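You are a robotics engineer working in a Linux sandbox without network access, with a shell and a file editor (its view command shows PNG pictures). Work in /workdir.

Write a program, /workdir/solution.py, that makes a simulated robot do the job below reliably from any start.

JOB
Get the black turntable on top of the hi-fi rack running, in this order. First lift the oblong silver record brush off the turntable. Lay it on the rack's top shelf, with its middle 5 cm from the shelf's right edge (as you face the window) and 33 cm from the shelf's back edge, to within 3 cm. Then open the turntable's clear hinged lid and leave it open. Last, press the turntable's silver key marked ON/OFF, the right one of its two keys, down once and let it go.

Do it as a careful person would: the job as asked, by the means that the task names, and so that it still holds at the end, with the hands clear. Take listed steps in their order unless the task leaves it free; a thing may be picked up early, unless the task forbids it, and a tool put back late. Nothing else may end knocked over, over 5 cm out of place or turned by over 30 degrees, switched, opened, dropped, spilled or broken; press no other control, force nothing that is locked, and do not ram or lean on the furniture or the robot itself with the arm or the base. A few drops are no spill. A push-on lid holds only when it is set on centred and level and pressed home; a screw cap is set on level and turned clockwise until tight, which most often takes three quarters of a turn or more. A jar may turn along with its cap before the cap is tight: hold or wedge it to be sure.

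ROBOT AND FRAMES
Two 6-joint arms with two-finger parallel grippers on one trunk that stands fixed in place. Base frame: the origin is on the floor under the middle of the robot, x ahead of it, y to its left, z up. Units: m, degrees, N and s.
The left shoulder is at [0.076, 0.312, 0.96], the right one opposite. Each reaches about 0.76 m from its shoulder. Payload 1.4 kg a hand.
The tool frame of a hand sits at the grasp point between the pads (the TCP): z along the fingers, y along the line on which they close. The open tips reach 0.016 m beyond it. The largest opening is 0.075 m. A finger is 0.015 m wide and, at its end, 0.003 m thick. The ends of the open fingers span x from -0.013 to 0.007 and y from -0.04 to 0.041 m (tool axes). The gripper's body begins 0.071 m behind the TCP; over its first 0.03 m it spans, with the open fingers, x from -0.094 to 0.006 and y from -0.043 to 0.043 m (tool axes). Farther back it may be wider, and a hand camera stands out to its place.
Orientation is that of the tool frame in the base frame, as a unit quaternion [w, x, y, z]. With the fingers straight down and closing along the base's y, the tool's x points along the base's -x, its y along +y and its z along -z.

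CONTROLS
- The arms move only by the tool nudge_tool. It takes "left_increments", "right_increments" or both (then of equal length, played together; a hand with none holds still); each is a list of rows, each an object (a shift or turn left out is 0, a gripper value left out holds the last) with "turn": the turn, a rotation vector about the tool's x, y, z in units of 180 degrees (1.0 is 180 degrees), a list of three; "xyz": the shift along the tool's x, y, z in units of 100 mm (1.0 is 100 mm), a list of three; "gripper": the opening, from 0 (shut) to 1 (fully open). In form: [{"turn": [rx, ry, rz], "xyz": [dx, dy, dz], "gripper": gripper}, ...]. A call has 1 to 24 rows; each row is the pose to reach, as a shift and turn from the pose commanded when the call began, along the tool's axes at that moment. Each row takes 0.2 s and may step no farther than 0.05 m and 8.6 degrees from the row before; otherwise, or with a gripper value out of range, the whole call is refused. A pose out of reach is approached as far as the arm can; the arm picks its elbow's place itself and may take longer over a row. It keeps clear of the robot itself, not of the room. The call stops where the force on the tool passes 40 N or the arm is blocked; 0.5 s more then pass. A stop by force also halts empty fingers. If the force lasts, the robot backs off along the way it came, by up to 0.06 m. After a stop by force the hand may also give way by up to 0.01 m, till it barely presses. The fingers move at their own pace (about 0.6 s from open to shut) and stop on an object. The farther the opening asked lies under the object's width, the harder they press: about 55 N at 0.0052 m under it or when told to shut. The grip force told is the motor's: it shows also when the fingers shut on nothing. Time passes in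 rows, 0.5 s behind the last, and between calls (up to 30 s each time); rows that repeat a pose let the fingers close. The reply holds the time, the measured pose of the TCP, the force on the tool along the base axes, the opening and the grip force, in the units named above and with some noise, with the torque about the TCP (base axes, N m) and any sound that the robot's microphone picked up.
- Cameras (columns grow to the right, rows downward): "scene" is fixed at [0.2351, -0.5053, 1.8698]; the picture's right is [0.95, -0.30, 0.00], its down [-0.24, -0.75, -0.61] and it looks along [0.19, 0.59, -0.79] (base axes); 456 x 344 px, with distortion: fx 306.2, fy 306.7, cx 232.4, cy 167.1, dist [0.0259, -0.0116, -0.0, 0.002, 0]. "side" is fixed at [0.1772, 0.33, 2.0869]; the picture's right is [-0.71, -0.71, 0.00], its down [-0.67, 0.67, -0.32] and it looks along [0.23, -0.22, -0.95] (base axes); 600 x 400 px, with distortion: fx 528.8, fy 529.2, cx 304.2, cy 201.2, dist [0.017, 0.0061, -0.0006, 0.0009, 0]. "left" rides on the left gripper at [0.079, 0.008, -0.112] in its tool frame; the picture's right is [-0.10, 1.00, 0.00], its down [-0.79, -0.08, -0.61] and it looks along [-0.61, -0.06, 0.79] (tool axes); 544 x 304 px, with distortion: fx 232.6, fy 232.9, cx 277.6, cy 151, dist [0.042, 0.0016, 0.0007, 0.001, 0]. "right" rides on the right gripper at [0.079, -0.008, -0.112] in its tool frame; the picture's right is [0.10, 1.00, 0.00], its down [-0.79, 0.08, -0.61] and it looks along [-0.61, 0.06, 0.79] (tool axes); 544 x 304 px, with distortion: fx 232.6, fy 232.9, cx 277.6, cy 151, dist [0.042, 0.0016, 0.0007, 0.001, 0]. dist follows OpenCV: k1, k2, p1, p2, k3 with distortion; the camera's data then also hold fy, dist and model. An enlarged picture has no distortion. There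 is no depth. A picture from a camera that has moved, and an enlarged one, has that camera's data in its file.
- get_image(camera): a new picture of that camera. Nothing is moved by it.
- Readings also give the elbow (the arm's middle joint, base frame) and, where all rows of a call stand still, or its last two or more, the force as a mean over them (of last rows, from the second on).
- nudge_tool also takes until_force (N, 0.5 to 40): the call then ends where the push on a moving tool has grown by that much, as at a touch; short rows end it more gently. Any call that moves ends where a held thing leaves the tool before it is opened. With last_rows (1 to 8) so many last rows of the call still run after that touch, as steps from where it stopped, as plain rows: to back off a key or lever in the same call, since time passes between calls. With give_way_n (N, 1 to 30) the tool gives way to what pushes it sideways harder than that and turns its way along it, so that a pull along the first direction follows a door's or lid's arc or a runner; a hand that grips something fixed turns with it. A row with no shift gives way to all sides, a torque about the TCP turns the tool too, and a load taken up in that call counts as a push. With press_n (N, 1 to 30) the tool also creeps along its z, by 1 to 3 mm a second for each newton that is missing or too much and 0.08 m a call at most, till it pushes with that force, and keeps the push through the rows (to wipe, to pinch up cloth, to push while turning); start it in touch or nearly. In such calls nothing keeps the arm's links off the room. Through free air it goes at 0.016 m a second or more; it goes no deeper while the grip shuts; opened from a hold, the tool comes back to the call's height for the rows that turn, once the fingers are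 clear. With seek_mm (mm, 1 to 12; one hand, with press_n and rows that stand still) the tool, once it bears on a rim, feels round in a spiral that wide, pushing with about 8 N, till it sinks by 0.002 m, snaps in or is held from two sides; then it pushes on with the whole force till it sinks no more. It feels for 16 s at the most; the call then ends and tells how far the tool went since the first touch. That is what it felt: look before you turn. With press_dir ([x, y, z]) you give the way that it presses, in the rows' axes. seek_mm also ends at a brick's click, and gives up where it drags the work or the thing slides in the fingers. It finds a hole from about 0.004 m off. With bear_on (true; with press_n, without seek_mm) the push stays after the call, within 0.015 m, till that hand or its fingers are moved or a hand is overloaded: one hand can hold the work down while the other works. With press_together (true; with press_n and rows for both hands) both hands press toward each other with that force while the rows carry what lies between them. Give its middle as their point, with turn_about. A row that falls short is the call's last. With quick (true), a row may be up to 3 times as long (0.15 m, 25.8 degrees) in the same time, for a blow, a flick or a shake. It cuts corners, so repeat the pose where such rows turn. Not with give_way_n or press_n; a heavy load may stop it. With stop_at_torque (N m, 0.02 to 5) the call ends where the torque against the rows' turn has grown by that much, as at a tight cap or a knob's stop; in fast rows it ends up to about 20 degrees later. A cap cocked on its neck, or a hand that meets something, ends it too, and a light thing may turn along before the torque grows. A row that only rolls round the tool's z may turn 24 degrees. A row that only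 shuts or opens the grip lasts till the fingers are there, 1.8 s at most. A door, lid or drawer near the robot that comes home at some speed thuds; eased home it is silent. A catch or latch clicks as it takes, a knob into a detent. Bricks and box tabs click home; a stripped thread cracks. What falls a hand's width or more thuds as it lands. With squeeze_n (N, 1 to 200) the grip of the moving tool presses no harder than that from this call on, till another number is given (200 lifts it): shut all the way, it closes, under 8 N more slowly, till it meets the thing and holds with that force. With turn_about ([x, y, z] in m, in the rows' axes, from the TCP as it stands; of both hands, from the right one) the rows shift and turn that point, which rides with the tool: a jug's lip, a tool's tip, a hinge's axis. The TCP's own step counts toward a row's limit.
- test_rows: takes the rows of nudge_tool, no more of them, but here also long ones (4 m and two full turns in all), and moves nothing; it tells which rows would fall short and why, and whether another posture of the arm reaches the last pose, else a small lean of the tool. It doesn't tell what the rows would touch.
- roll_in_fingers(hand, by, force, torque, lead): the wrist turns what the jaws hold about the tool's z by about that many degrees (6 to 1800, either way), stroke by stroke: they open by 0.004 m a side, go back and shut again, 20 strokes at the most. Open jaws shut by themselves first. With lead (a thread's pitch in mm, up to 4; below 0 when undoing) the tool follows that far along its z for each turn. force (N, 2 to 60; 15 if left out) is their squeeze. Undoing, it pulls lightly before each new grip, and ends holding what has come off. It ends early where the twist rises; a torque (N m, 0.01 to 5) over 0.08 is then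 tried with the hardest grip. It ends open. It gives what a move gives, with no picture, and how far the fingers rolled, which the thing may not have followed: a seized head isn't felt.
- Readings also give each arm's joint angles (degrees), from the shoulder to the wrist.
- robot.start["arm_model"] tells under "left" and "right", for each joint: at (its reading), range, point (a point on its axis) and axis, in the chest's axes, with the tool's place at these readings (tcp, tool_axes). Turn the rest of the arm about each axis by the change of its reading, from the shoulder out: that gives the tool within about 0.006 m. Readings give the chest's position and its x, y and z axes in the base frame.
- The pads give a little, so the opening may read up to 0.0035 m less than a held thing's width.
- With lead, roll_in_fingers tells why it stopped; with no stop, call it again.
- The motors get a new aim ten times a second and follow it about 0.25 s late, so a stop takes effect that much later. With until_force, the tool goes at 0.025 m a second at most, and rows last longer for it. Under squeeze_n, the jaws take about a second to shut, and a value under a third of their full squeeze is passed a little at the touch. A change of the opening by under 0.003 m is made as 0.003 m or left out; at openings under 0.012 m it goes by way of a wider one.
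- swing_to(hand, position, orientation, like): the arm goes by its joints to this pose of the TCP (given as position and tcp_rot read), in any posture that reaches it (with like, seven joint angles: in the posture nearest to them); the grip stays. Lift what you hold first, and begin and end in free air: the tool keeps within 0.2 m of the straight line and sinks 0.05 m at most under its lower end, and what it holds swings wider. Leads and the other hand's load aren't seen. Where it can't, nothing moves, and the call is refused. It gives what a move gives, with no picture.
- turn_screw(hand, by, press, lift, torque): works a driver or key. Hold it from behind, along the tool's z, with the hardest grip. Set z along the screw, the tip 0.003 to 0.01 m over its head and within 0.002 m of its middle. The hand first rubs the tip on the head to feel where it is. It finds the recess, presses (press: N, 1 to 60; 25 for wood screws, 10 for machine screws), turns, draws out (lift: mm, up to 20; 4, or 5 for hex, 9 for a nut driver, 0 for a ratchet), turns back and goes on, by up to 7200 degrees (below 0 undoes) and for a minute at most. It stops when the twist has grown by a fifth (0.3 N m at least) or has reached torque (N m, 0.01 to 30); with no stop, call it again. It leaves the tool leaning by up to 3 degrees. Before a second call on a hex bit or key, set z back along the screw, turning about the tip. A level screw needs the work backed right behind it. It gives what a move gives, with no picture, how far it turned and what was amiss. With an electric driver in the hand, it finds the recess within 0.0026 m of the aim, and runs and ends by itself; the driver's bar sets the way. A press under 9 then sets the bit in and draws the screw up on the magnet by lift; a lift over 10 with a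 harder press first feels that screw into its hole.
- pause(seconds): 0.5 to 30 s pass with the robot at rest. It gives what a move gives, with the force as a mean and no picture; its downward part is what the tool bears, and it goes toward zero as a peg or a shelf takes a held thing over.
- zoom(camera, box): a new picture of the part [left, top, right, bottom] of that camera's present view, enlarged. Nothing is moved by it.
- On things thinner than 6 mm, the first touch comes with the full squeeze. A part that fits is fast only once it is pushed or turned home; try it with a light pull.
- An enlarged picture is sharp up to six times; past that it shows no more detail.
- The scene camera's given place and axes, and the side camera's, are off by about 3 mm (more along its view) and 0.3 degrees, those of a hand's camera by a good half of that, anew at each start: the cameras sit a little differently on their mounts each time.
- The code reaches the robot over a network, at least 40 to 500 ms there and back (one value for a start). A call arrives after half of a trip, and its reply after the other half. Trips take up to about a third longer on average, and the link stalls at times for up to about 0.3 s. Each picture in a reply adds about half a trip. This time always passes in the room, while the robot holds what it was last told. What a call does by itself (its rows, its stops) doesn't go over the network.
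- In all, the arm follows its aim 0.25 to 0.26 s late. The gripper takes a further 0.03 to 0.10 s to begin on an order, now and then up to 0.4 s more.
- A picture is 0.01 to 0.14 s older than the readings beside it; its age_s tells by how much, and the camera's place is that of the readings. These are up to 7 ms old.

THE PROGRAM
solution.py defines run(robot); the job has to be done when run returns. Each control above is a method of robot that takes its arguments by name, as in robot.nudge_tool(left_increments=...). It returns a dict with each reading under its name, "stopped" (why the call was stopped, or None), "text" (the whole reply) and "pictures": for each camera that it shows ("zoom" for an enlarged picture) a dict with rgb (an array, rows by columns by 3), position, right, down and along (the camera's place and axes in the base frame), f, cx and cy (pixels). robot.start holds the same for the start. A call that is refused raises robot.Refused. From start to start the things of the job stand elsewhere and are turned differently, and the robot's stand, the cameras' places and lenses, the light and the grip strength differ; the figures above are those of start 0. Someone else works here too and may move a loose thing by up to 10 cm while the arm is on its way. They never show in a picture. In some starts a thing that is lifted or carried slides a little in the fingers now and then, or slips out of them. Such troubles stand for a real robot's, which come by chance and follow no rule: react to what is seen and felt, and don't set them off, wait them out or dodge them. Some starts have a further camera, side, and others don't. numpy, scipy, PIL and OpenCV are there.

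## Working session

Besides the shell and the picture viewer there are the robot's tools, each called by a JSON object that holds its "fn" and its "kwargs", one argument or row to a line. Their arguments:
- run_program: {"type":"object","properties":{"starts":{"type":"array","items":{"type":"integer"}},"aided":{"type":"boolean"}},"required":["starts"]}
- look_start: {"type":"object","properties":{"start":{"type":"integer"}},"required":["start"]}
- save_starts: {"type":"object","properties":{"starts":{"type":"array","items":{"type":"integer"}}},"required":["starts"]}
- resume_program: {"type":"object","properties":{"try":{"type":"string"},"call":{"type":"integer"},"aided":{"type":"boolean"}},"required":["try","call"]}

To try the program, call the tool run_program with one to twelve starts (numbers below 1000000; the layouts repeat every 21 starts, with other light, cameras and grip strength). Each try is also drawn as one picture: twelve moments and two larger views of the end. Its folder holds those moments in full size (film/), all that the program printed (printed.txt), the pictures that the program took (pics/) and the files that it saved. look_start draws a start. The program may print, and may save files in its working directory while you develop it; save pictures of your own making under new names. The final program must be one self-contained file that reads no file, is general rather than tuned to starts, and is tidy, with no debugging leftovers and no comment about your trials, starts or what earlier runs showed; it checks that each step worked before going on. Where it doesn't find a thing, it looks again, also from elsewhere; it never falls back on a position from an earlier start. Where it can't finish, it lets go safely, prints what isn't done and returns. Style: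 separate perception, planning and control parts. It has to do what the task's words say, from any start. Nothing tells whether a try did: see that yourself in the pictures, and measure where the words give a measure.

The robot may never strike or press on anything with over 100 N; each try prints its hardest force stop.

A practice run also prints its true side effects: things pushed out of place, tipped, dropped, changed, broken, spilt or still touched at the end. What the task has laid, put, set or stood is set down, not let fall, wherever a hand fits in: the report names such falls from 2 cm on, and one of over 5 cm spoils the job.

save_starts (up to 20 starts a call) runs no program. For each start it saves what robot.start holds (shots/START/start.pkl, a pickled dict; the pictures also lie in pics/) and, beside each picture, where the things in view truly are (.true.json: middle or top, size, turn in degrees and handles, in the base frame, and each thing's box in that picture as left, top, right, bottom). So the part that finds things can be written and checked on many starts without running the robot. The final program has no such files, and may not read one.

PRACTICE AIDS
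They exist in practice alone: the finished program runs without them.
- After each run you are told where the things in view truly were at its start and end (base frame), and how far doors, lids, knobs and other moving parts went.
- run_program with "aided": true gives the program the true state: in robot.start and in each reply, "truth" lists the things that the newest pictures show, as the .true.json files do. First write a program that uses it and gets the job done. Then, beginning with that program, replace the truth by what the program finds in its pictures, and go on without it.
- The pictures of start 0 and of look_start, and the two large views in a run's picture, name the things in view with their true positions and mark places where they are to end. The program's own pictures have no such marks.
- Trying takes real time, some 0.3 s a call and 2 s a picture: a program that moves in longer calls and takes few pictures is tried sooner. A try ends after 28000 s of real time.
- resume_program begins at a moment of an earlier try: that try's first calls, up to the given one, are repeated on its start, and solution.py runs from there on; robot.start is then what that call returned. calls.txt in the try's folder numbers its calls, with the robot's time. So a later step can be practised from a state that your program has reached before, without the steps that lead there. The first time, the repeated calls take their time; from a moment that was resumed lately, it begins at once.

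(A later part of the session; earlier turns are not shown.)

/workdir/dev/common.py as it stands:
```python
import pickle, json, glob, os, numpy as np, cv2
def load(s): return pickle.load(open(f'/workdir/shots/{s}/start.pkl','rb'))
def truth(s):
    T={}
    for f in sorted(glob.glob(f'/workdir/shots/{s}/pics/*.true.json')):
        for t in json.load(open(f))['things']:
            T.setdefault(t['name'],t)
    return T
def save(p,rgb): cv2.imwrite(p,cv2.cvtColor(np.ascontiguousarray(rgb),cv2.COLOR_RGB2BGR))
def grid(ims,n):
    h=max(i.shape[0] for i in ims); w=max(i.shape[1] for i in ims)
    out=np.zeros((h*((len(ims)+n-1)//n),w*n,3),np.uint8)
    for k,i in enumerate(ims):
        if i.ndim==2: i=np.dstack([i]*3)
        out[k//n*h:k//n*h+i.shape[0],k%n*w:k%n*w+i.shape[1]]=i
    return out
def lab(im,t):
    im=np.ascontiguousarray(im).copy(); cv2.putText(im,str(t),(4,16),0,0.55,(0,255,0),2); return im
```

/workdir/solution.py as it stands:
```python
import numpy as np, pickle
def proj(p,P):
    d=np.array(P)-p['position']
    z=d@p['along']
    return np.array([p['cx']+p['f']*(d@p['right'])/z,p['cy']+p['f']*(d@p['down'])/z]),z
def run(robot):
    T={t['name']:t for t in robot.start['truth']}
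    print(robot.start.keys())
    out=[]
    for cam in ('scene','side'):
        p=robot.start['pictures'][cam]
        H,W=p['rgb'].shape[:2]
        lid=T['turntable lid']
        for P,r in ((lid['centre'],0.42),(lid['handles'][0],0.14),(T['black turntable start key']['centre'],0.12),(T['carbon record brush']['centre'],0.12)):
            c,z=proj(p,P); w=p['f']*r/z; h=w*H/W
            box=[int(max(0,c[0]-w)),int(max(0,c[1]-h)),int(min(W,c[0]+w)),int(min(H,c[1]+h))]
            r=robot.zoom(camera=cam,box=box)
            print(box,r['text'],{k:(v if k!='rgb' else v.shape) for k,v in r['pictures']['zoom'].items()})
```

View /workdir/v/z0.png

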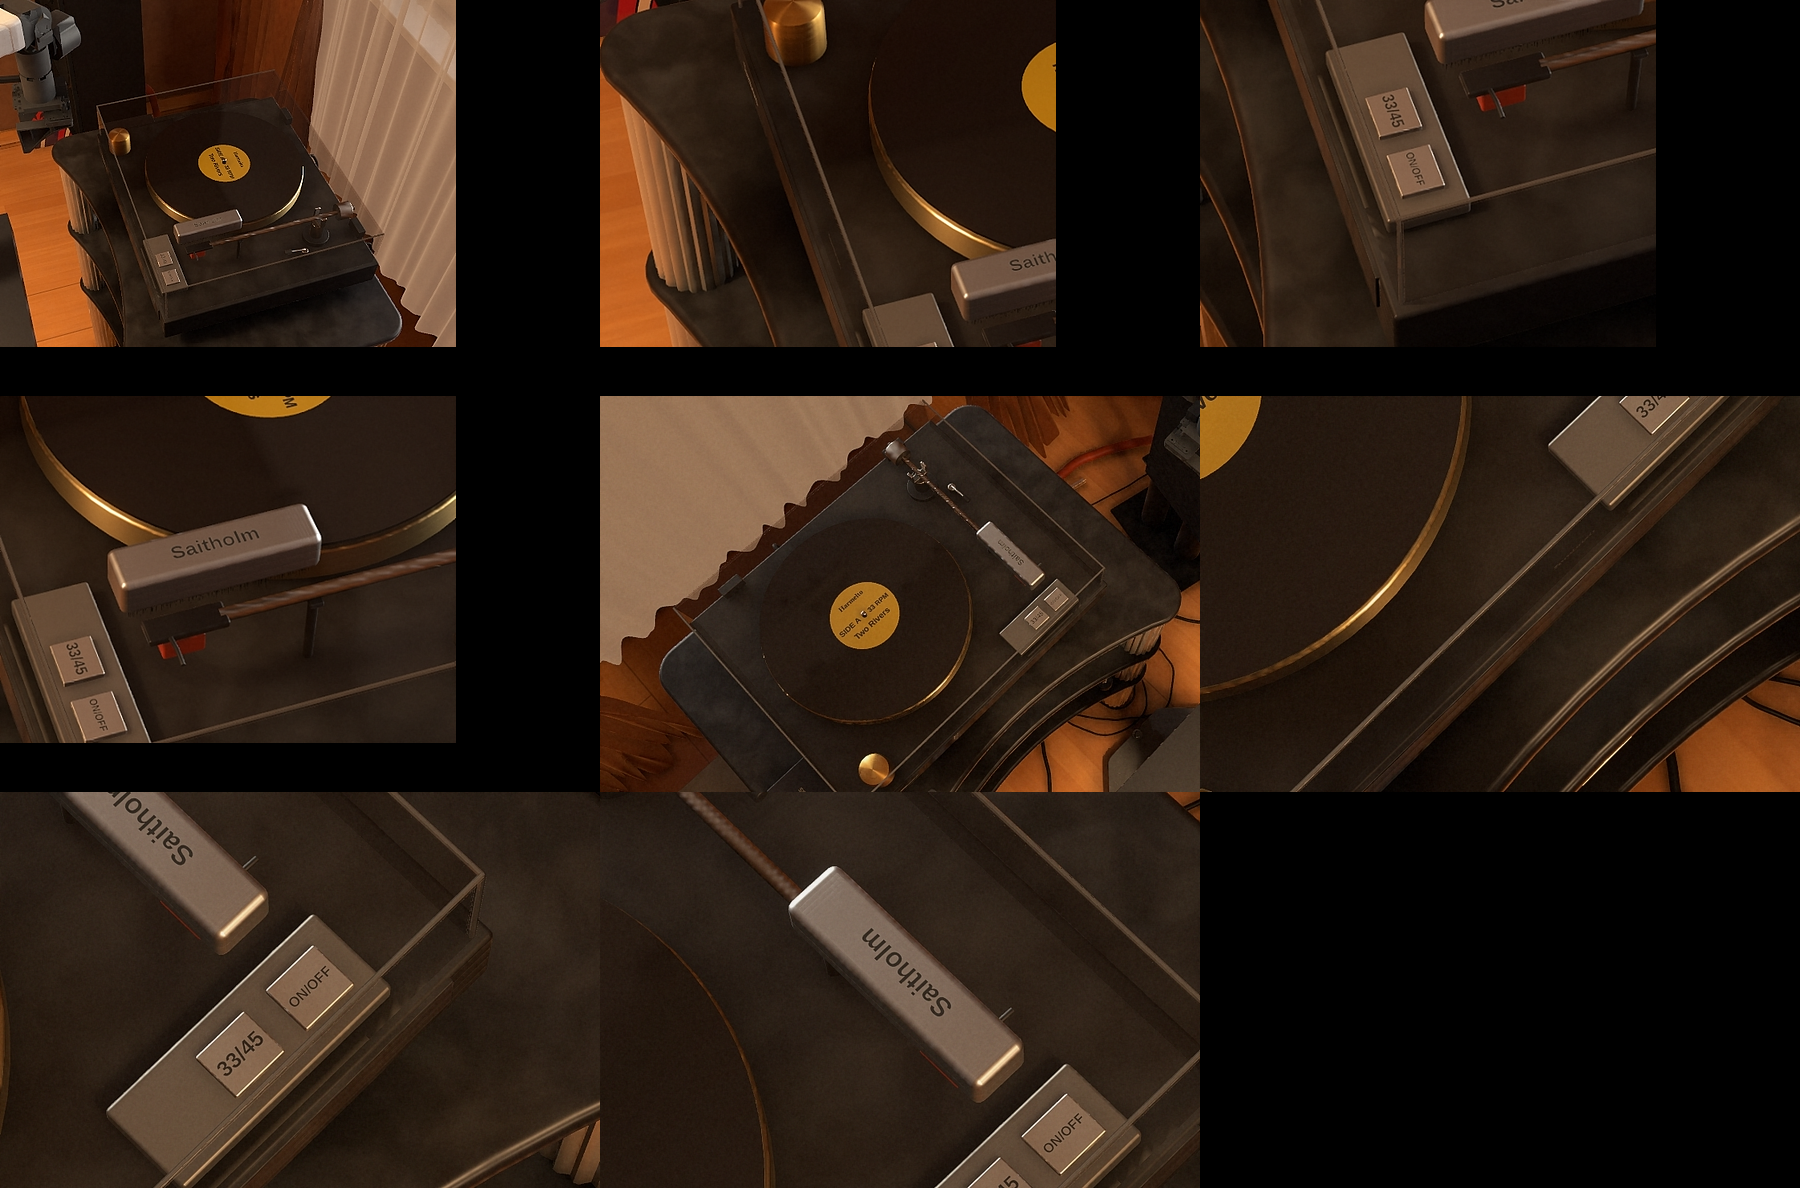

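View /workdir/v/z5.png

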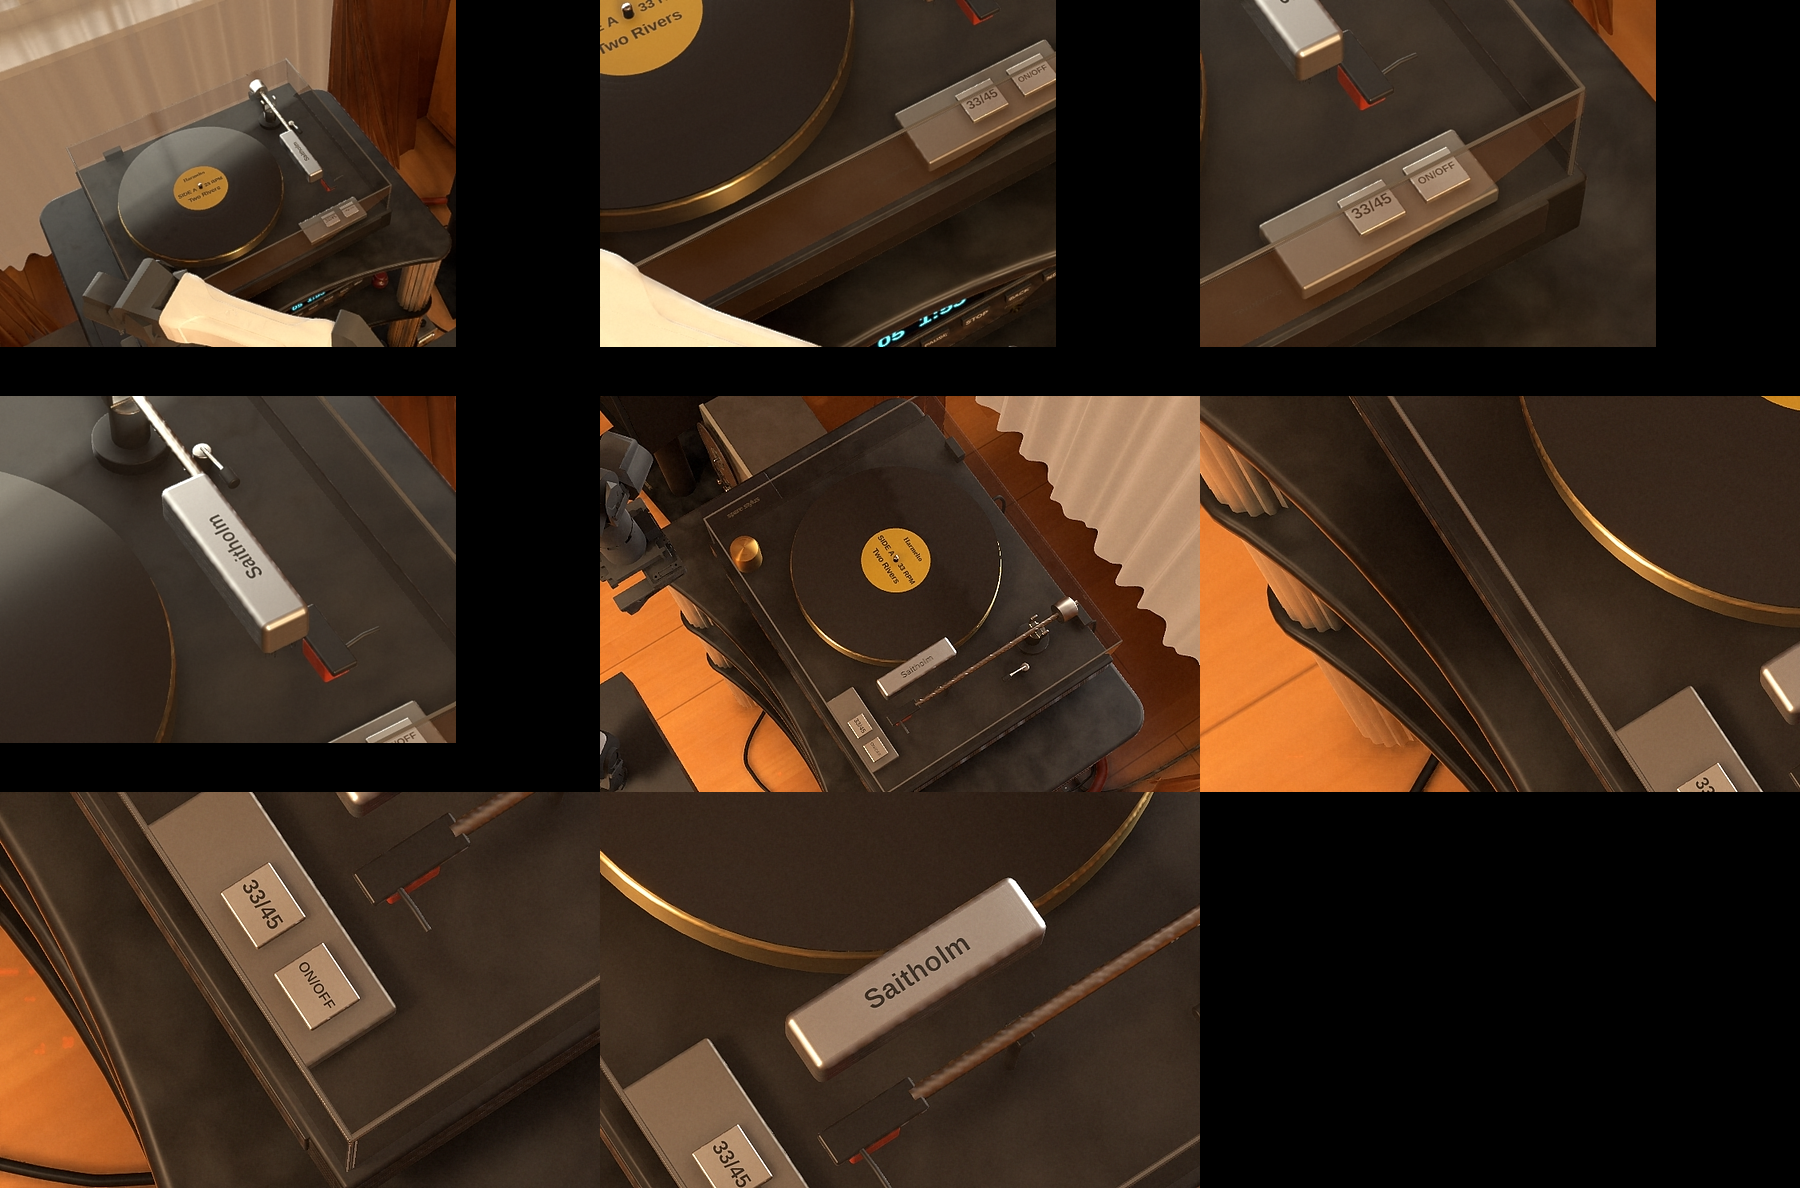

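View /workdir/runs/003_start0/film.png

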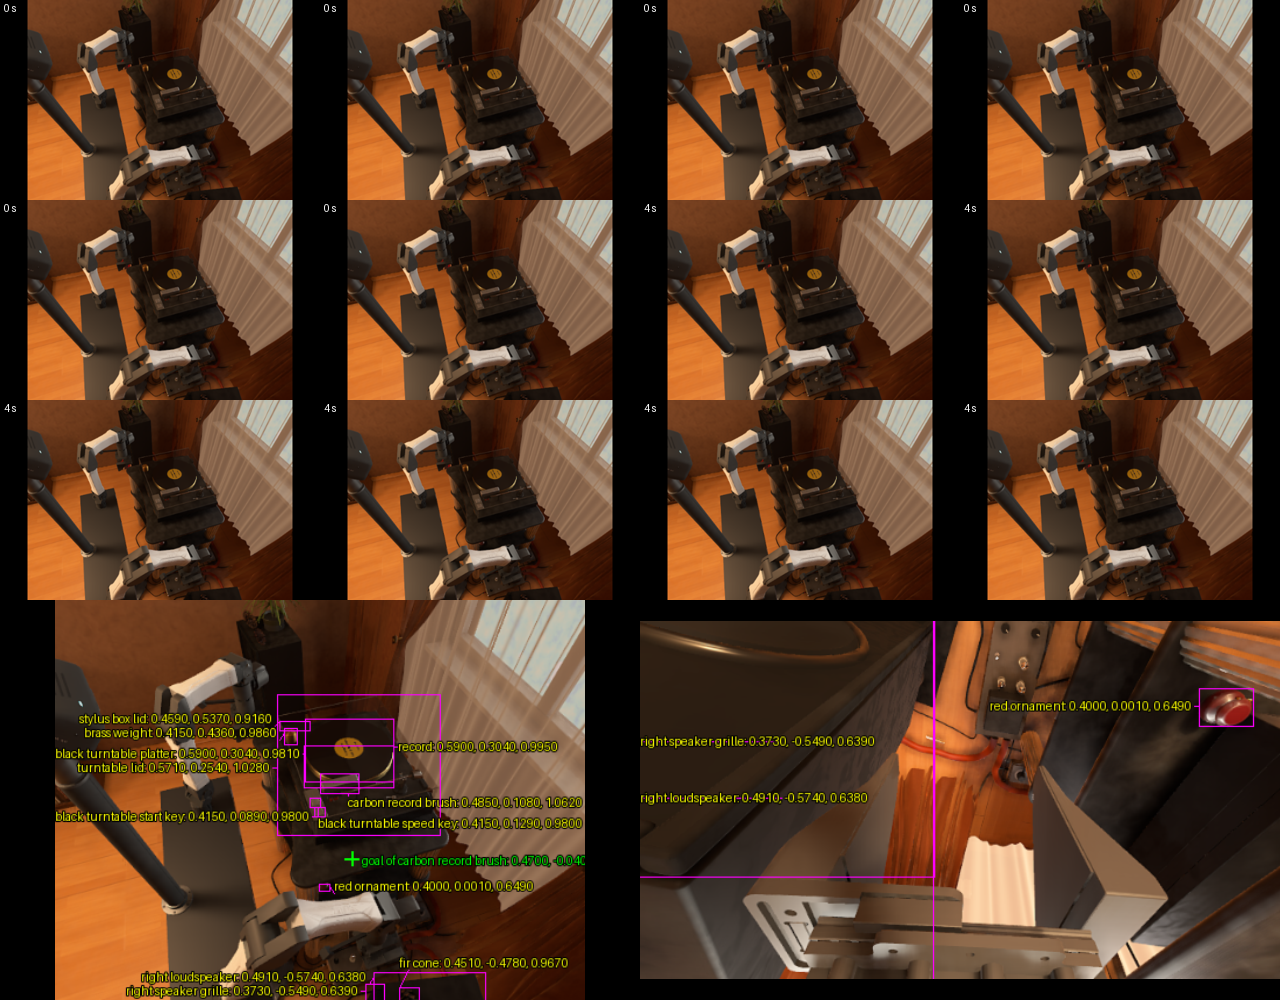

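```bash
cd /workdir; cat > dev/lib0.py <<'E'
import numpy as np, pickle, cv2, time
from scipy.spatial.transform import Rotation as Rot

def unit(v):
    v=np.asarray(v,float); return v/np.linalg.norm(v)
def rot(axis,deg): return Rot.from_rotvec(unit(axis)*np.radians(deg)).as_matrix()
def pose(R,p):
    T=np.eye(4); T[:3,:3]=R; T[:3,3]=p; return T
def quat_R(q): return Rot.from_quat([q[1],q[2],q[3],q[0]]).as_matrix()
def R_quat(R):
    q=Rot.from_matrix(R).as_quat(); return [float(q[3]),float(q[0]),float(q[1]),float(q[2])]
DOWN=np.diag([-1.,1,-1])
def hand_R(yaw=0,pitch=0,roll=0):
    "pitch 0: fingers down, 90: fingers ahead"
    return rot([0,0,1],yaw)@rot([0,1,0],-pitch)@DOWN@rot([0,0,1],roll)

class Kin:
    def __init__(s,start,side):
        m=start['arm_model'][side]; c=np.array(start['chest position'])
        s.m=m; s.c=c
        s.idx=[0,1,3,4,5,6]
        s.at=np.array(m['at'])[s.idx]; s.rng=np.array(m['range'])[s.idx]
        s.pt=np.array(m['point'])[s.idx]+c; s.ax=np.array([unit(a) for a in np.array(m['axis'])[s.idx]])
        u,_,vt=np.linalg.svd(np.array(m['tool_axes']).T)
        s.T0=pose(u@vt,np.array(m['tcp'])+c)
    def chain(s,q):
        T=np.eye(4); pts=[];axs=[]
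        for i in range(6):
            pts.append(T[:3,:3]@s.pt[i]+T[:3,3]); axs.append(T[:3,:3]@s.ax[i])
            R=rot(s.ax[i],q[i]-s.at[i]); T=T@pose(R,s.pt[i]-R@s.pt[i])
        return T@s.T0,np.array(pts),np.array(axs)
    def fk(s,q): return s.chain(q)[0]
    def ik(s,T,q):
        q=np.array(q,float)
        for _ in range(60):
            C,p,a=s.chain(q)
            e=np.r_[T[:3,3]-C[:3,3],0.2*Rot.from_matrix(T[:3,:3]@C[:3,:3].T).as_rotvec()]
            if np.linalg.norm(e)<1e-4: break
            J=np.vstack([np.cross(a,C[:3,3]-p).T,0.2*a.T])
            d=np.degrees(np.linalg.solve(J.T@J+1e-5*np.eye(6),J.T@e))
            q=np.clip(q+d*min(1,20/np.abs(d).max()),s.rng[:,0],s.rng[:,1])
        return q,np.linalg.norm(e)

LOG=[]
class Arm:
    def __init__(s,robot,side):
        s.robot=robot; s.side=side; s.r=robot.start; s.cmd=s.pose()
    def pose(s): return pose(quat_R(s.r[s.side+'_tcp_rot']),s.r[s.side+'_position'])
    def note(s,r,tag):
        s.r=r; k=s.side
        LOG.append((tag,k,s.cmd.copy(),{a:b for a,b in r.items() if a not in('pictures',)}))
        P=s.pose()
        lid=[t['now'] for t in r.get('truth',[]) if t['name']=='turntable lid']
        print(tag,'t',r['time_s'],'pos',r[k+'_position'],'cmd-pos',np.round((s.cmd-P)[:3,3]*1000,1),np.round(np.degrees(Rot.from_matrix(s.cmd[:3,:3]@P[:3,:3].T).as_rotvec()),1),'F',r[k+'_wrist_force'],'op',r[k+'_opening'],'q',r[k+'_joint angles'],'stop',r['stopped'],lid,r.get('sound',''))
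    def path(s,Ts,grip=None,step=0.03,turn=6,tag='',**kw):
        seq=[];A=s.cmd
        for B in Ts:
            rv=Rot.from_matrix(A[:3,:3].T@B[:3,:3]).as_rotvec()
            n=int(max(1,np.ceil(np.linalg.norm(B[:3,3]-A[:3,3])/step),np.ceil(np.degrees(np.linalg.norm(rv))/turn)))
            for i in range(1,n+1):
                seq.append(pose(A[:3,:3]@Rot.from_rotvec(rv*i/n).as_matrix(),A[:3,3]+(B[:3,3]-A[:3,3])*i/n))
            A=B
        while seq:
            part,seq=seq[:24],seq[24:]
            inv=np.linalg.inv(s.cmd); rows=[]
            for T in part:
                D=inv@T
                row={'xyz':(D[:3,3]*10).tolist(),'turn':(Rot.from_matrix(D[:3,:3]).as_rotvec()/np.pi).tolist()}
                if grip is not None: row['gripper']=grip
                rows.append(row)
            r=s.robot.nudge_tool(**{s.side+'_increments':rows},**kw)
            s.cmd=part[-1]; s.note(r,tag)
            if r['stopped']:
                s.cmd=s.pose(); break
        return r
    def go(s,R,p,**kw): return s.path([pose(R,p)],**kw)
    def swing(s,R,p,tag='swing'):
        r=s.robot.swing_to(hand=s.side,position=[float(x) for x in p],orientation=R_quat(R))
        s.cmd=pose(R,p); s.note(r,tag); return r
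def proj(p,P):
    d=np.array(P)-p['position']; z=d@p['along']
    return np.array([p['cx']+p['f']*(d@p['right'])/z,p['cy']+p['f']*(d@p['down'])/z]),z
def zoom_at(robot,cam,P,r):
    p=robot.start['pictures'][cam]; H,W=p['rgb'].shape[:2]
    c,z=proj(p,P); w=p['f']*r/z; h=w*H/W
    box=[int(max(0,c[0]-w)),int(max(0,c[1]-h)),int(min(W,c[0]+w)),int(min(H,c[1]+h))]
    return robot.zoom(camera=cam,box=box)
def dump(): pickle.dump(LOG,open('log.pkl','wb'))
E
cd dev; python3 -c "
from common import *
from lib0 import *
np.set_printoptions(precision=3,suppress=True)
S=load(0);K=Kin(S,'left')
q0=K.at
T,p,a=K.chain([0,0,0,0,90,0]);print(T,p,a)
K2=Kin(S,'right');T,p,a=K2.chain([0,0,0,0,90,0]);print(T,p,a)
for y in (0.3,0.2,0.1):
 for pitch in (30,45,60,75,90,105):
  for z in (0.99,1.03):
    q,e=K.ik(pose(hand_R(0,pitch),[0.37,y,z]),q0); print(y,pitch,z,q,round(e,4))
"
```

```text
[[ 1.    -0.    -0.     0.064]
 [ 0.     1.     0.     0.3  ]
 [ 0.    -0.     1.     1.709]
 [ 0.     0.     0.     1.   ]] [[ 0.06   0.3    0.919]
 [ 0.08   0.3    0.96 ]
 [ 0.08   0.3    1.224]
 [ 0.02   0.3    1.469]
 [-0.02   0.3    1.543]
 [ 0.02   0.3    1.578]] [[ 0.  0. -1.]
 [-0.  1.  0.]
 [-0.  1. -0.]
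 [-0.  1. -0.]
 [-1. -0. -0.]
 [ 0. -0. -1.]]
[[ 1.    -0.     0.     0.064]
 [ 0.     1.     0.    -0.3  ]
 [-0.    -0.     1.     1.709]
 [ 0.     0.     0.     1.   ]] [[ 0.06  -0.3    0.919]
 [ 0.08  -0.3    0.96 ]
 [ 0.08  -0.3    1.224]
 [ 0.02  -0.3    1.469]
 [-0.019 -0.3    1.543]
 [ 0.02  -0.3    1.578]] [[ 0.  0.  1.]
 [-0.  1.  0.]
 [-0.  1.  0.]
 [-0.  1. -0.]
 [ 1.  0. -0.]
 [ 0.  0.  1.]]
0.3 30 0.99 [ -0.021  -9.658 113.456  46.207  89.982  -0.019] 0.0
0.3 30 1.03 [ -0.021  -8.977 103.767  55.214  89.981  -0.018] 0.0
0.3 45 0.99 [ -0.026 -22.433 129.147  28.291  89.973  -0.018] 0.0
0.3 45 1.03 [ -0.033 -22.181 119.898  37.291  89.961  -0.022] 0.0
0.3 60 0.99 [ -0.031 -33.689 144.604   9.091  89.963  -0.014] 0.0
0.3 60 1.03 [ -0.035 -34.151 135.693  18.463  89.958  -0.015] 0.0
0.3 75 0.99 [ -0.037 -41.541 159.744 -13.199  89.954  -0.007] 0.0
0.3 75 1.03 [ -0.043 -43.738 151.152  -2.41   89.948  -0.008] 0.0
0.3 90 0.99 [ -0.043 -38.832 174.06  -45.223  89.947   0.003] 0.0
0.3 90 1.03 [ -0.042 -47.335 166.012 -28.673  89.948   0.003] 0.0
0.3 105 0.99 [ -0.044   0.658 175.    -88.     89.947   0.016] 0.0682
0.3 105 1.03 [ -0.044 -30.754 175.    -73.086  89.947   0.016] 0.0332
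0.2 30 0.99 [ 20.662  -5.27  109.432  47.463 100.153  18.086] 0.0
0.2 30 1.03 [ 20.662  -4.641  99.742  56.525 100.153  18.086] 0.0
0.2 45 0.99 [ 24.083 -16.867 125.015  29.46  106.762  17.539] 0.0
0.2 45 1.03 [ 24.085 -16.838 115.899  38.548 106.763  17.54 ] 0.0
0.2 60 0.99 [ 27.992 -26.393 140.369   9.206 113.973  14.884] 0.0
0.2 60 1.03 [ 27.992 -27.359 131.738  18.802 113.974  14.884] 0.0
0.2 75 0.99 [ 31.864 -31.531 155.522 -16.477 120.648   9.141] 0.0
0.2 75 1.03 [ 31.864 -34.773 147.441  -5.154 120.648   9.14 ] 0.0
0.2 90 0.99 [ 34.812 -24.227 169.373 -55.141 124.802   0.003] 0.0
0.2 90 1.03 [ 34.812 -34.321 162.445 -38.119 124.802   0.003] 0.0
0.2 105 0.99 [ 35.911   8.277 175.    -88.    124.505 -10.59 ] 0.114
0.2 105 1.03 [ 35.909 -12.595 173.315 -88.    124.498 -10.61 ] 0.0052
0.1 30 0.99 [ 37.038   6.241  97.347  51.672 107.52   33.164] 0.0
0.1 30 1.03 [ 37.038   6.983  87.388  60.889 107.52   33.163] 0.0
0.1 45 0.99 [ 41.812  -3.328 112.899  33.733 118.117  32.312] 0.0
0.1 45 1.03 [ 41.812  -3.515 103.977  42.842 118.117  32.312] 0.0
0.1 60 0.99 [ 46.767 -10.257 127.977  12.408 129.111  28.004] 0.0
0.1 60 1.03 [ 46.767 -11.733 119.94   21.922 129.111  28.004] 0.0
0.1 75 0.99 [ 51.202 -12.474 142.887 -17.257 138.824  17.845] 0.0
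0.1 75 1.03 [ 51.202 -16.339 135.91   -6.414 138.824  17.845] 0.0
0.1 90 0.99 [ 54.297  -3.084 155.596 -62.508 144.287   0.003] 0.0
0.1 90 1.03 [ 54.296 -11.978 150.63  -48.651 144.286  -0.   ] 0.0
0.1 105 0.99 [ 55.392  19.027 164.021 -88.    142.656 -20.517] 0.1379
0.1 105 1.03 [ 55.39    7.625 158.72  -88.    142.647 -20.536] 0.0619
```

```bash
cd /workdir; cat > dev/e1.py <<'E'
def run(robot):
    L=Arm(robot,'left'); R=Arm(robot,'right')
    r=L.go(hand_R(0,0),[0.24,0.46,1.12],tag='up')
    print(r['text']); print(r.keys(), r['pictures'].keys())
    r=L.go(hand_R(0,45),[0.32,0.3,1.12],tag='a')
    robot.get_image(camera='left')
    zoom_at(robot,'scene',[0.27,0.3,1.15],0.2)
    zoom_at(robot,'side',[0.27,0.3,1.15],0.2)
    r=L.go(hand_R(0,60),[0.34,0.3,1.05],tag='b')
    r=robot.get_image(camera='left'); print(r['text'],r.keys())
    robot.zoom(camera='left',box=[136,40,408,192])
    r=L.go(hand_R(0,75),[0.35,0.2,1.05],tag='c',grip=0)
    robot.get_image(camera='left')
    robot.zoom(camera='left',box=[136,40,408,192])
    zoom_at(robot,'scene',[0.29,0.2,1.05],0.15)
    zoom_at(robot,'side',[0.29,0.2,1.05],0.15)
    r=L.go(hand_R(0,60),[0.34,0.3,1.12],tag='d')
    r=L.go(hand_R(0,0),[0.24,0.46,1.12],tag='e')
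    R.go(hand_R(0,0),[0.39,-0.28,1.18],tag='r up')
    R.go(hand_R(0,20),[0.45,0.05,1.2],tag='r over')
    robot.get_image(camera='right')
    R.go(hand_R(0,45),[0.5,0.1,1.2],tag='r over')
    robot.get_image(camera='right')
    zoom_at(robot,'scene',[0.45,0.1,1.25],0.2)
    zoom_at(robot,'side',[0.45,0.1,1.25],0.2)
    dump()
E
cat dev/lib0.py dev/e1.py > solution.py
cat > dev/show.py <<'E'
import sys,glob,cv2
sys.path.insert(0,'/workdir/dev')
from common import *
d=sys.argv[1]; pat=sys.argv[2] if len(sys.argv)>2 else ''; n=int(sys.argv[3]) if len(sys.argv)>3 else 3
import re
fs=[f for f in sorted(glob.glob(f'/workdir/runs/{d}/pics/*.png')) if re.search(pat,os.path.basename(f))]
print([os.path.basename(f) for f in fs])
save('/workdir/v/show.png',grid([lab(cv2.imread(f)[:,:,::-1],os.path.basename(f)[:-4]) for f in fs],n))
E
```

```text
(no output)
```

{"fn": "run_program", "kwargs": {
  "starts": [0],
  "aided": true
}}

```text
start 0: the program ran to its end; ended at 25 s after 22 calls; force stops 0; side effects: turntable lid is still touched; picture: runs/004_start0/film.png
truly, at the start (base frame, m): carbon record brush middle [0.485, 0.108, 1.062], turned 0.0 degrees; turntable lid middle [0.571, 0.254, 1.028], turned to -0.0 degrees (shut 0.0, open 75.0); black turntable start key middle [0.415, 0.089, 0.98], slid to -0.0 (shut 0.0, open 0.002); brass weight middle [0.415, 0.436, 0.986], turned -90.0 degrees; fir cone middle [0.451, -0.478, 0.967], turned -96.0 degrees; stylus box lid middle [0.459, 0.537, 0.916], turned to -0.0 degrees (shut 0.0, open 105.0); stylus box middle [0.46, 0.537, 0.899], turned -90.0 degrees; fir cone middle [0.399, -0.605, 0.965], turned 76.0 degrees; right speaker grille middle [0.373, -0.549, 0.639], turned -102.0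 degrees; black turntable speed key middle [0.415, 0.129, 0.98], slid to -0.0 (shut 0.0, open 0.002); red ornament middle [0.4, 0.001, 0.649], turned -90.0 degrees; right loudspeaker middle [0.491, -0.574, 0.638], turned -102.0 degrees; record middle [0.59, 0.304, 0.995], turned -90.0 degrees; black turntable platter middle [0.59, 0.304, 0.981], turned to -0.0 degrees (shut 0.0, open 360.0); disc player power key middle [0.398, 0.435, 0.675], slid to -0.0 (shut 0.0, open 0.002); disc player next key middle [0.398, 0.066, 0.701], slid to -0.0 (shut 0.0, open 0.002)
truly, at the end (base frame, m): carbon record brush middle [0.485, 0.108, 1.062], turned 0.0 degrees; turntable lid middle [0.571, 0.254, 1.028], turned to -0.0 degrees (shut 0.0, open 75.0); black turntable start key middle [0.415, 0.089, 0.98], slid to -0.0 (shut 0.0, open 0.002); black turntable speed key middle [0.415, 0.129, 0.98], slid to -0.0 (shut 0.0, open 0.002); brass weight middle [0.415, 0.436, 0.986], turned -90.0 degrees; black turntable cue lever middle [0.632, 0.074, 0.985], turned to -0.0 degrees (shut 0.0, open 50.0); black turntable arm tube middle [0.686, 0.104, 1.022], turned to -0.1 degrees (shut 0.0, open 14.0); black turntable tonearm middle [0.693, 0.104, 1.016], turned to 0.0 degrees (shut 0.0, open 51.0); stylus box lid middle [0.459, 0.537, 0.916], turned to -0.0 degrees (shut 0.0, open 105.0); black turntable middle [0.577, 0.254, 0.952], turned -90.0 degrees; record middle [0.59, 0.304, 0.995], turned -90.0 degrees; black turntable platter middle [0.59, 0.304, 0.981], turned to 0.0 degrees (shut 0.0, open 360.0); red ornament middle [0.4, 0.001, 0.649], turned -90.0 degrees; fir cone middle [0.451, -0.478, 0.967], turned -96.0 degrees
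truly, parts that move: turntable lid turns from 0 (shut) to 75 (open) degrees: -0 at the start, -0 to -0 on the way, -0 at the end; black turntable start key slides from 0 (shut) to 2 (open) mm: -0 at the start, -0 to -0 on the way, -0 at the end; stylus box lid turns from 0 (shut) to 105 (open) degrees: -0 at the start, -0 to -0 on the way, -0 at the end; black turntable speed key slides from 0 (shut) to 2 (open) mm: -0 at the start, -0 to -0 on the way, -0 at the end; black turntable platter turns from 0 (shut) to 360 (open) degrees: -0 at the start, -0 to -0 on the way, 0 at the end; disc player power key slides from 0 (shut) to 2 (open) mm: -0 at the start, -0 to -0 on the way, -0 at the end; disc player next key slides from 0 (shut) to 2 (open) mm: -0 at the start, -0 to -0 on the way, -0 at the end; disc player open key slides from 0 (shut) to 2 (open) mm: -0 at the start, -0 to -0 on the way, -0 at the end
w 1: joint 4 at its end (1 is at the shoulder); short by 0.027 m and 0.0 degrees)
right_position: [0.3966, -0.298, 0.8844]
right_tcp_rot: [-0.001, -0.004, 1.0, 0.002]
right_wrist_force: [0.7, -0.1, -0.3]
right_torque: [0.02, 0.0, 0.06]
right_opening: 0.075
right_finger_force: 0.0
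right_joint angles: [0.3, 26.8, 0.0, 93.4, 59.9, 89.8, -0.2]
right_elbow: [0.1992, -0.299, 1.1958]
left joints allow a turn about the tool's z of: [60.0, -150.0]
chest position: [-0.0, -0.0001, 0.96]
chest axes: [[1.0, 0.0, 0.0], [0.0, 1.0, 0.0], [0.0, 0.0, 1.0]]
dict_keys(['stopped', 'text', 'time_s', 'left_position', 'left_tcp_rot', 'left_wrist_force', 'left_torque', 'left_opening', 'left_finger_force', 'left_joint angles', 'left_elbow', 'left hand out of reach, approached as far as the arm can', 'right_position', 'right_tcp_rot', 'right_wrist_force', 'right_torque', 'right_opening', 'right_finger_force', 'right_joint angles', 'right_elbow', "left joints allow a turn about the tool's z of", 'chest position', 'chest axes', 'truth', 'pictures']) dict_keys([])
a t 3.4 pos [0.3149, 0.303, 1.0368] cmd-pos [ 5.1 -3.  83.2] [-0.7 -0.1  0.1] F [0.1, 1.8, 1.3] op 0.075 q [-0.5, -34.2, 0.0, 124.3, 45.0, 90.1, -0.8] stop None [-0.0] 
b t 6.5 pos [0.337, 0.3037, 0.9658] cmd-pos [ 3.  -3.7 84.2] [-0.5  0.  -0.3] F [1.9, 0.1, 3.4] op 0.075 q [-0.8, -42.9, 0.0, 153.4, 9.4, 89.8, -0.7] stop None [-0.0] 
taken dict_keys(['stopped', 'text', 'taken', 'truth', 'pictures'])
c t 9.4 pos [0.347, 0.204, 0.9652] cmd-pos [ 3.  -4.  84.8] [-0.8  0.1 -0.1] F [0.7, 1.2, 3.3] op 0.0 q [35.4, -35.2, 0.0, 162.9, -19.7, 124.3, 9.6] stop None [-0.0] 
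d t 13.4 pos [0.3348, 0.3012, 1.0309] cmd-pos [ 5.2 -1.2 89.1] [-0.5  0.2 -0.4] F [-1.6, -2.8, -3.7] op 0.0 q [0.3, -43.4, 0.0, 138.8, 24.5, 90.9, -0.1] stop None [-0.0] 
e t 16.3 pos [0.2348, 0.4605, 1.0348] cmd-pos [ 5.2 -0.5 85.2] [-0.5  0.5 -0.7] F [-0.8, -0.7, -1.0] op 0.0 q [-36.3, 0.4, 0.0, 91.5, 87.4, 90.1, -35.5] stop None [-0.0] 
r up t 18.2 pos [0.3919, -0.2913, 1.0089] cmd-pos [ -1.9  11.3 171.1] [-0.2 -0.3 -0.2] F [3.9, -1.2, 1.1] op 0.075 q [1.3, 24.6, 0.0, 67.9, 87.8, 89.8, 1.1] stop None [-0.0] 
r over t 20.6 pos [0.4253, -0.0874, 1.0245] cmd-pos [ 24.7 137.4 175.5] [-0.6 -7.  -0.8] F [-5.7, -3.5, -2.9] op 0.075 q [29.7, 37.2, 0.0, 43.6, 87.6, 95.8, 28.4] stop None [-0.0] 
r over t 23.1 pos [0.4779, -0.0408, 1.014] cmd-pos [ 22.1 140.8 186. ] [ 0.4 -8.2 -0.2] F [0.2, -0.5, -0.3] op 0.075 q [36.4, 30.3, 0.0, 62.3, 56.4, 111.0, 30.1] stop None [-0.0]
```

```bash
cd /workdir; head -c 2500 runs/004_start0/printed.txt; python3 dev/show.py 004_start0 '^0(0[1-9]|[1-9])' 3
```

```text
up t 0.9 pos [0.2365, 0.4628, 1.035] cmd-pos [ 3.5 -2.8 85. ] [-0.6 -0.1 -0.5] F [-1.6, -0.6, -0.3] op 0.075 q [-36.2, 1.3, 0.0, 90.7, 87.7, 90.5, -35.8] stop None [-0.0] 
time_s: 0.9
left_position: [0.2365, 0.4628, 1.035]
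left_tcp_rot: [-0.001, -0.004, 1.0, 0.005]
left_wrist_force: [-1.6, -0.6, -0.3]
left_torque: [0.03, -0.04, -0.02]
left_opening: 0.075
left_finger_force: 0.0
left_joint angles: [-36.2, 1.3, 0.0, 90.7, 87.7, 90.5, -35.8]
left_elbow: [0.0809, 0.3151, 1.2242]
left hand out of reach, approached as far as the arm can: row 1 (row 1: joint 4 at its end (1 is at the shoulder); short by 0.027 m and 0.0 degrees)
right_position: [0.3966, -0.298, 0.8844]
right_tcp_rot: [-0.001, -0.004, 1.0, 0.002]
right_wrist_force: [0.7, -0.1, -0.3]
right_torque: [0.02, 0.0, 0.06]
right_opening: 0.075
right_finger_force: 0.0
right_joint angles: [0.3, 26.8, 0.0, 93.4, 59.9, 89.8, -0.2]
right_elbow: [0.1992, -0.299, 1.1958]
left joints allow a turn about the tool's z of: [60.0, -150.0]
chest position: [-0.0, -0.0001, 0.96]
chest axes: [[1.0, 0.0, 0.0], [0.0, 1.0, 0.0], [0.0, 0.0, 1.0]]
dict_keys(['stopped', 'text', 'time_s', 'left_position', 'left_tcp_rot', 'left_wrist_force', 'left_torque', 'left_opening', 'left_finger_force', 'left_joint angles', 'left_elbow', 'left hand out of reach, approached as far as the arm can', 'right_position', 'right_tcp_rot', 'right_wrist_force', 'right_torque', 'right_opening', 'right_finger_force', 'right_joint angles', 'right_elbow', "left joints allow a turn about the tool's z of", 'chest position', 'chest axes', 'truth', 'pictures']) dict_keys([])
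a t 3.4 pos [0.3149, 0.303, 1.0368] cmd-pos [ 5.1 -3.  83.2] [-0.7 -0.1  0.1] F [0.1, 1.8, 1.3] op 0.075 q [-0.5, -34.2, 0.0, 124.3, 45.0, 90.1, -0.8] stop None [-0.0] 
b t 6.5 pos [0.337, 0.3037, 0.9658] cmd-pos [ 3.  -3.7 84.2] [-0.5  0.  -0.3] F [1.9, 0.1, 3.4] op 0.075 q [-0.8, -42.9, 0.0, 153.4, 9.4, 89.8, -0.7] stop None [-0.0] 
taken dict_keys(['stopped', 'text', 'taken', 'truth', 'pictures'])
c t 9.4 pos [0.347, 0.204, 0.9652] cmd-pos [ 3.  -4.  84.8] [-0.8  0.1 -0.1] F [0.7, 1.2, 3.3] op 0.0 q [35.4, -35.2, 0.0, 162.9, -19.7, 124.3, 9.6] stop None [-0.0] 
d t 13.4 pos [0.3348, 0.3012, 1.0309] cmd-pos [ 5.2 -1.2 89.1] [-0.5  0.2 -0.4] F [-1.6, -2.8, -3.7] op 0.0 q [0.3, -43.4, 0.0, 138.8, 24.5, 90.9, -0.1] stop None [-0.0] 
e t 16.3 pos [0.2348, 0.4605, 1.0348] cmd-pos [ 5.2 -0.5 85.2] [-0.5  0.5 -0.7] F [-0.8, -0.7, -1.0] op 0.0 q [-36.3, 0.4, 0.0, 91.5, 87.4, 90.1, -35.5] stop Non['003_left.png', '004_zoom.png', '005_zoom.png', '008_left.png', '009_zoom.png', '011_left.png', '012_zoom.png', '013_zoom.png', '014_zoom.png', '021_right.png', '023_right.png', '024_zoom.png', '025_zoom.png']
```

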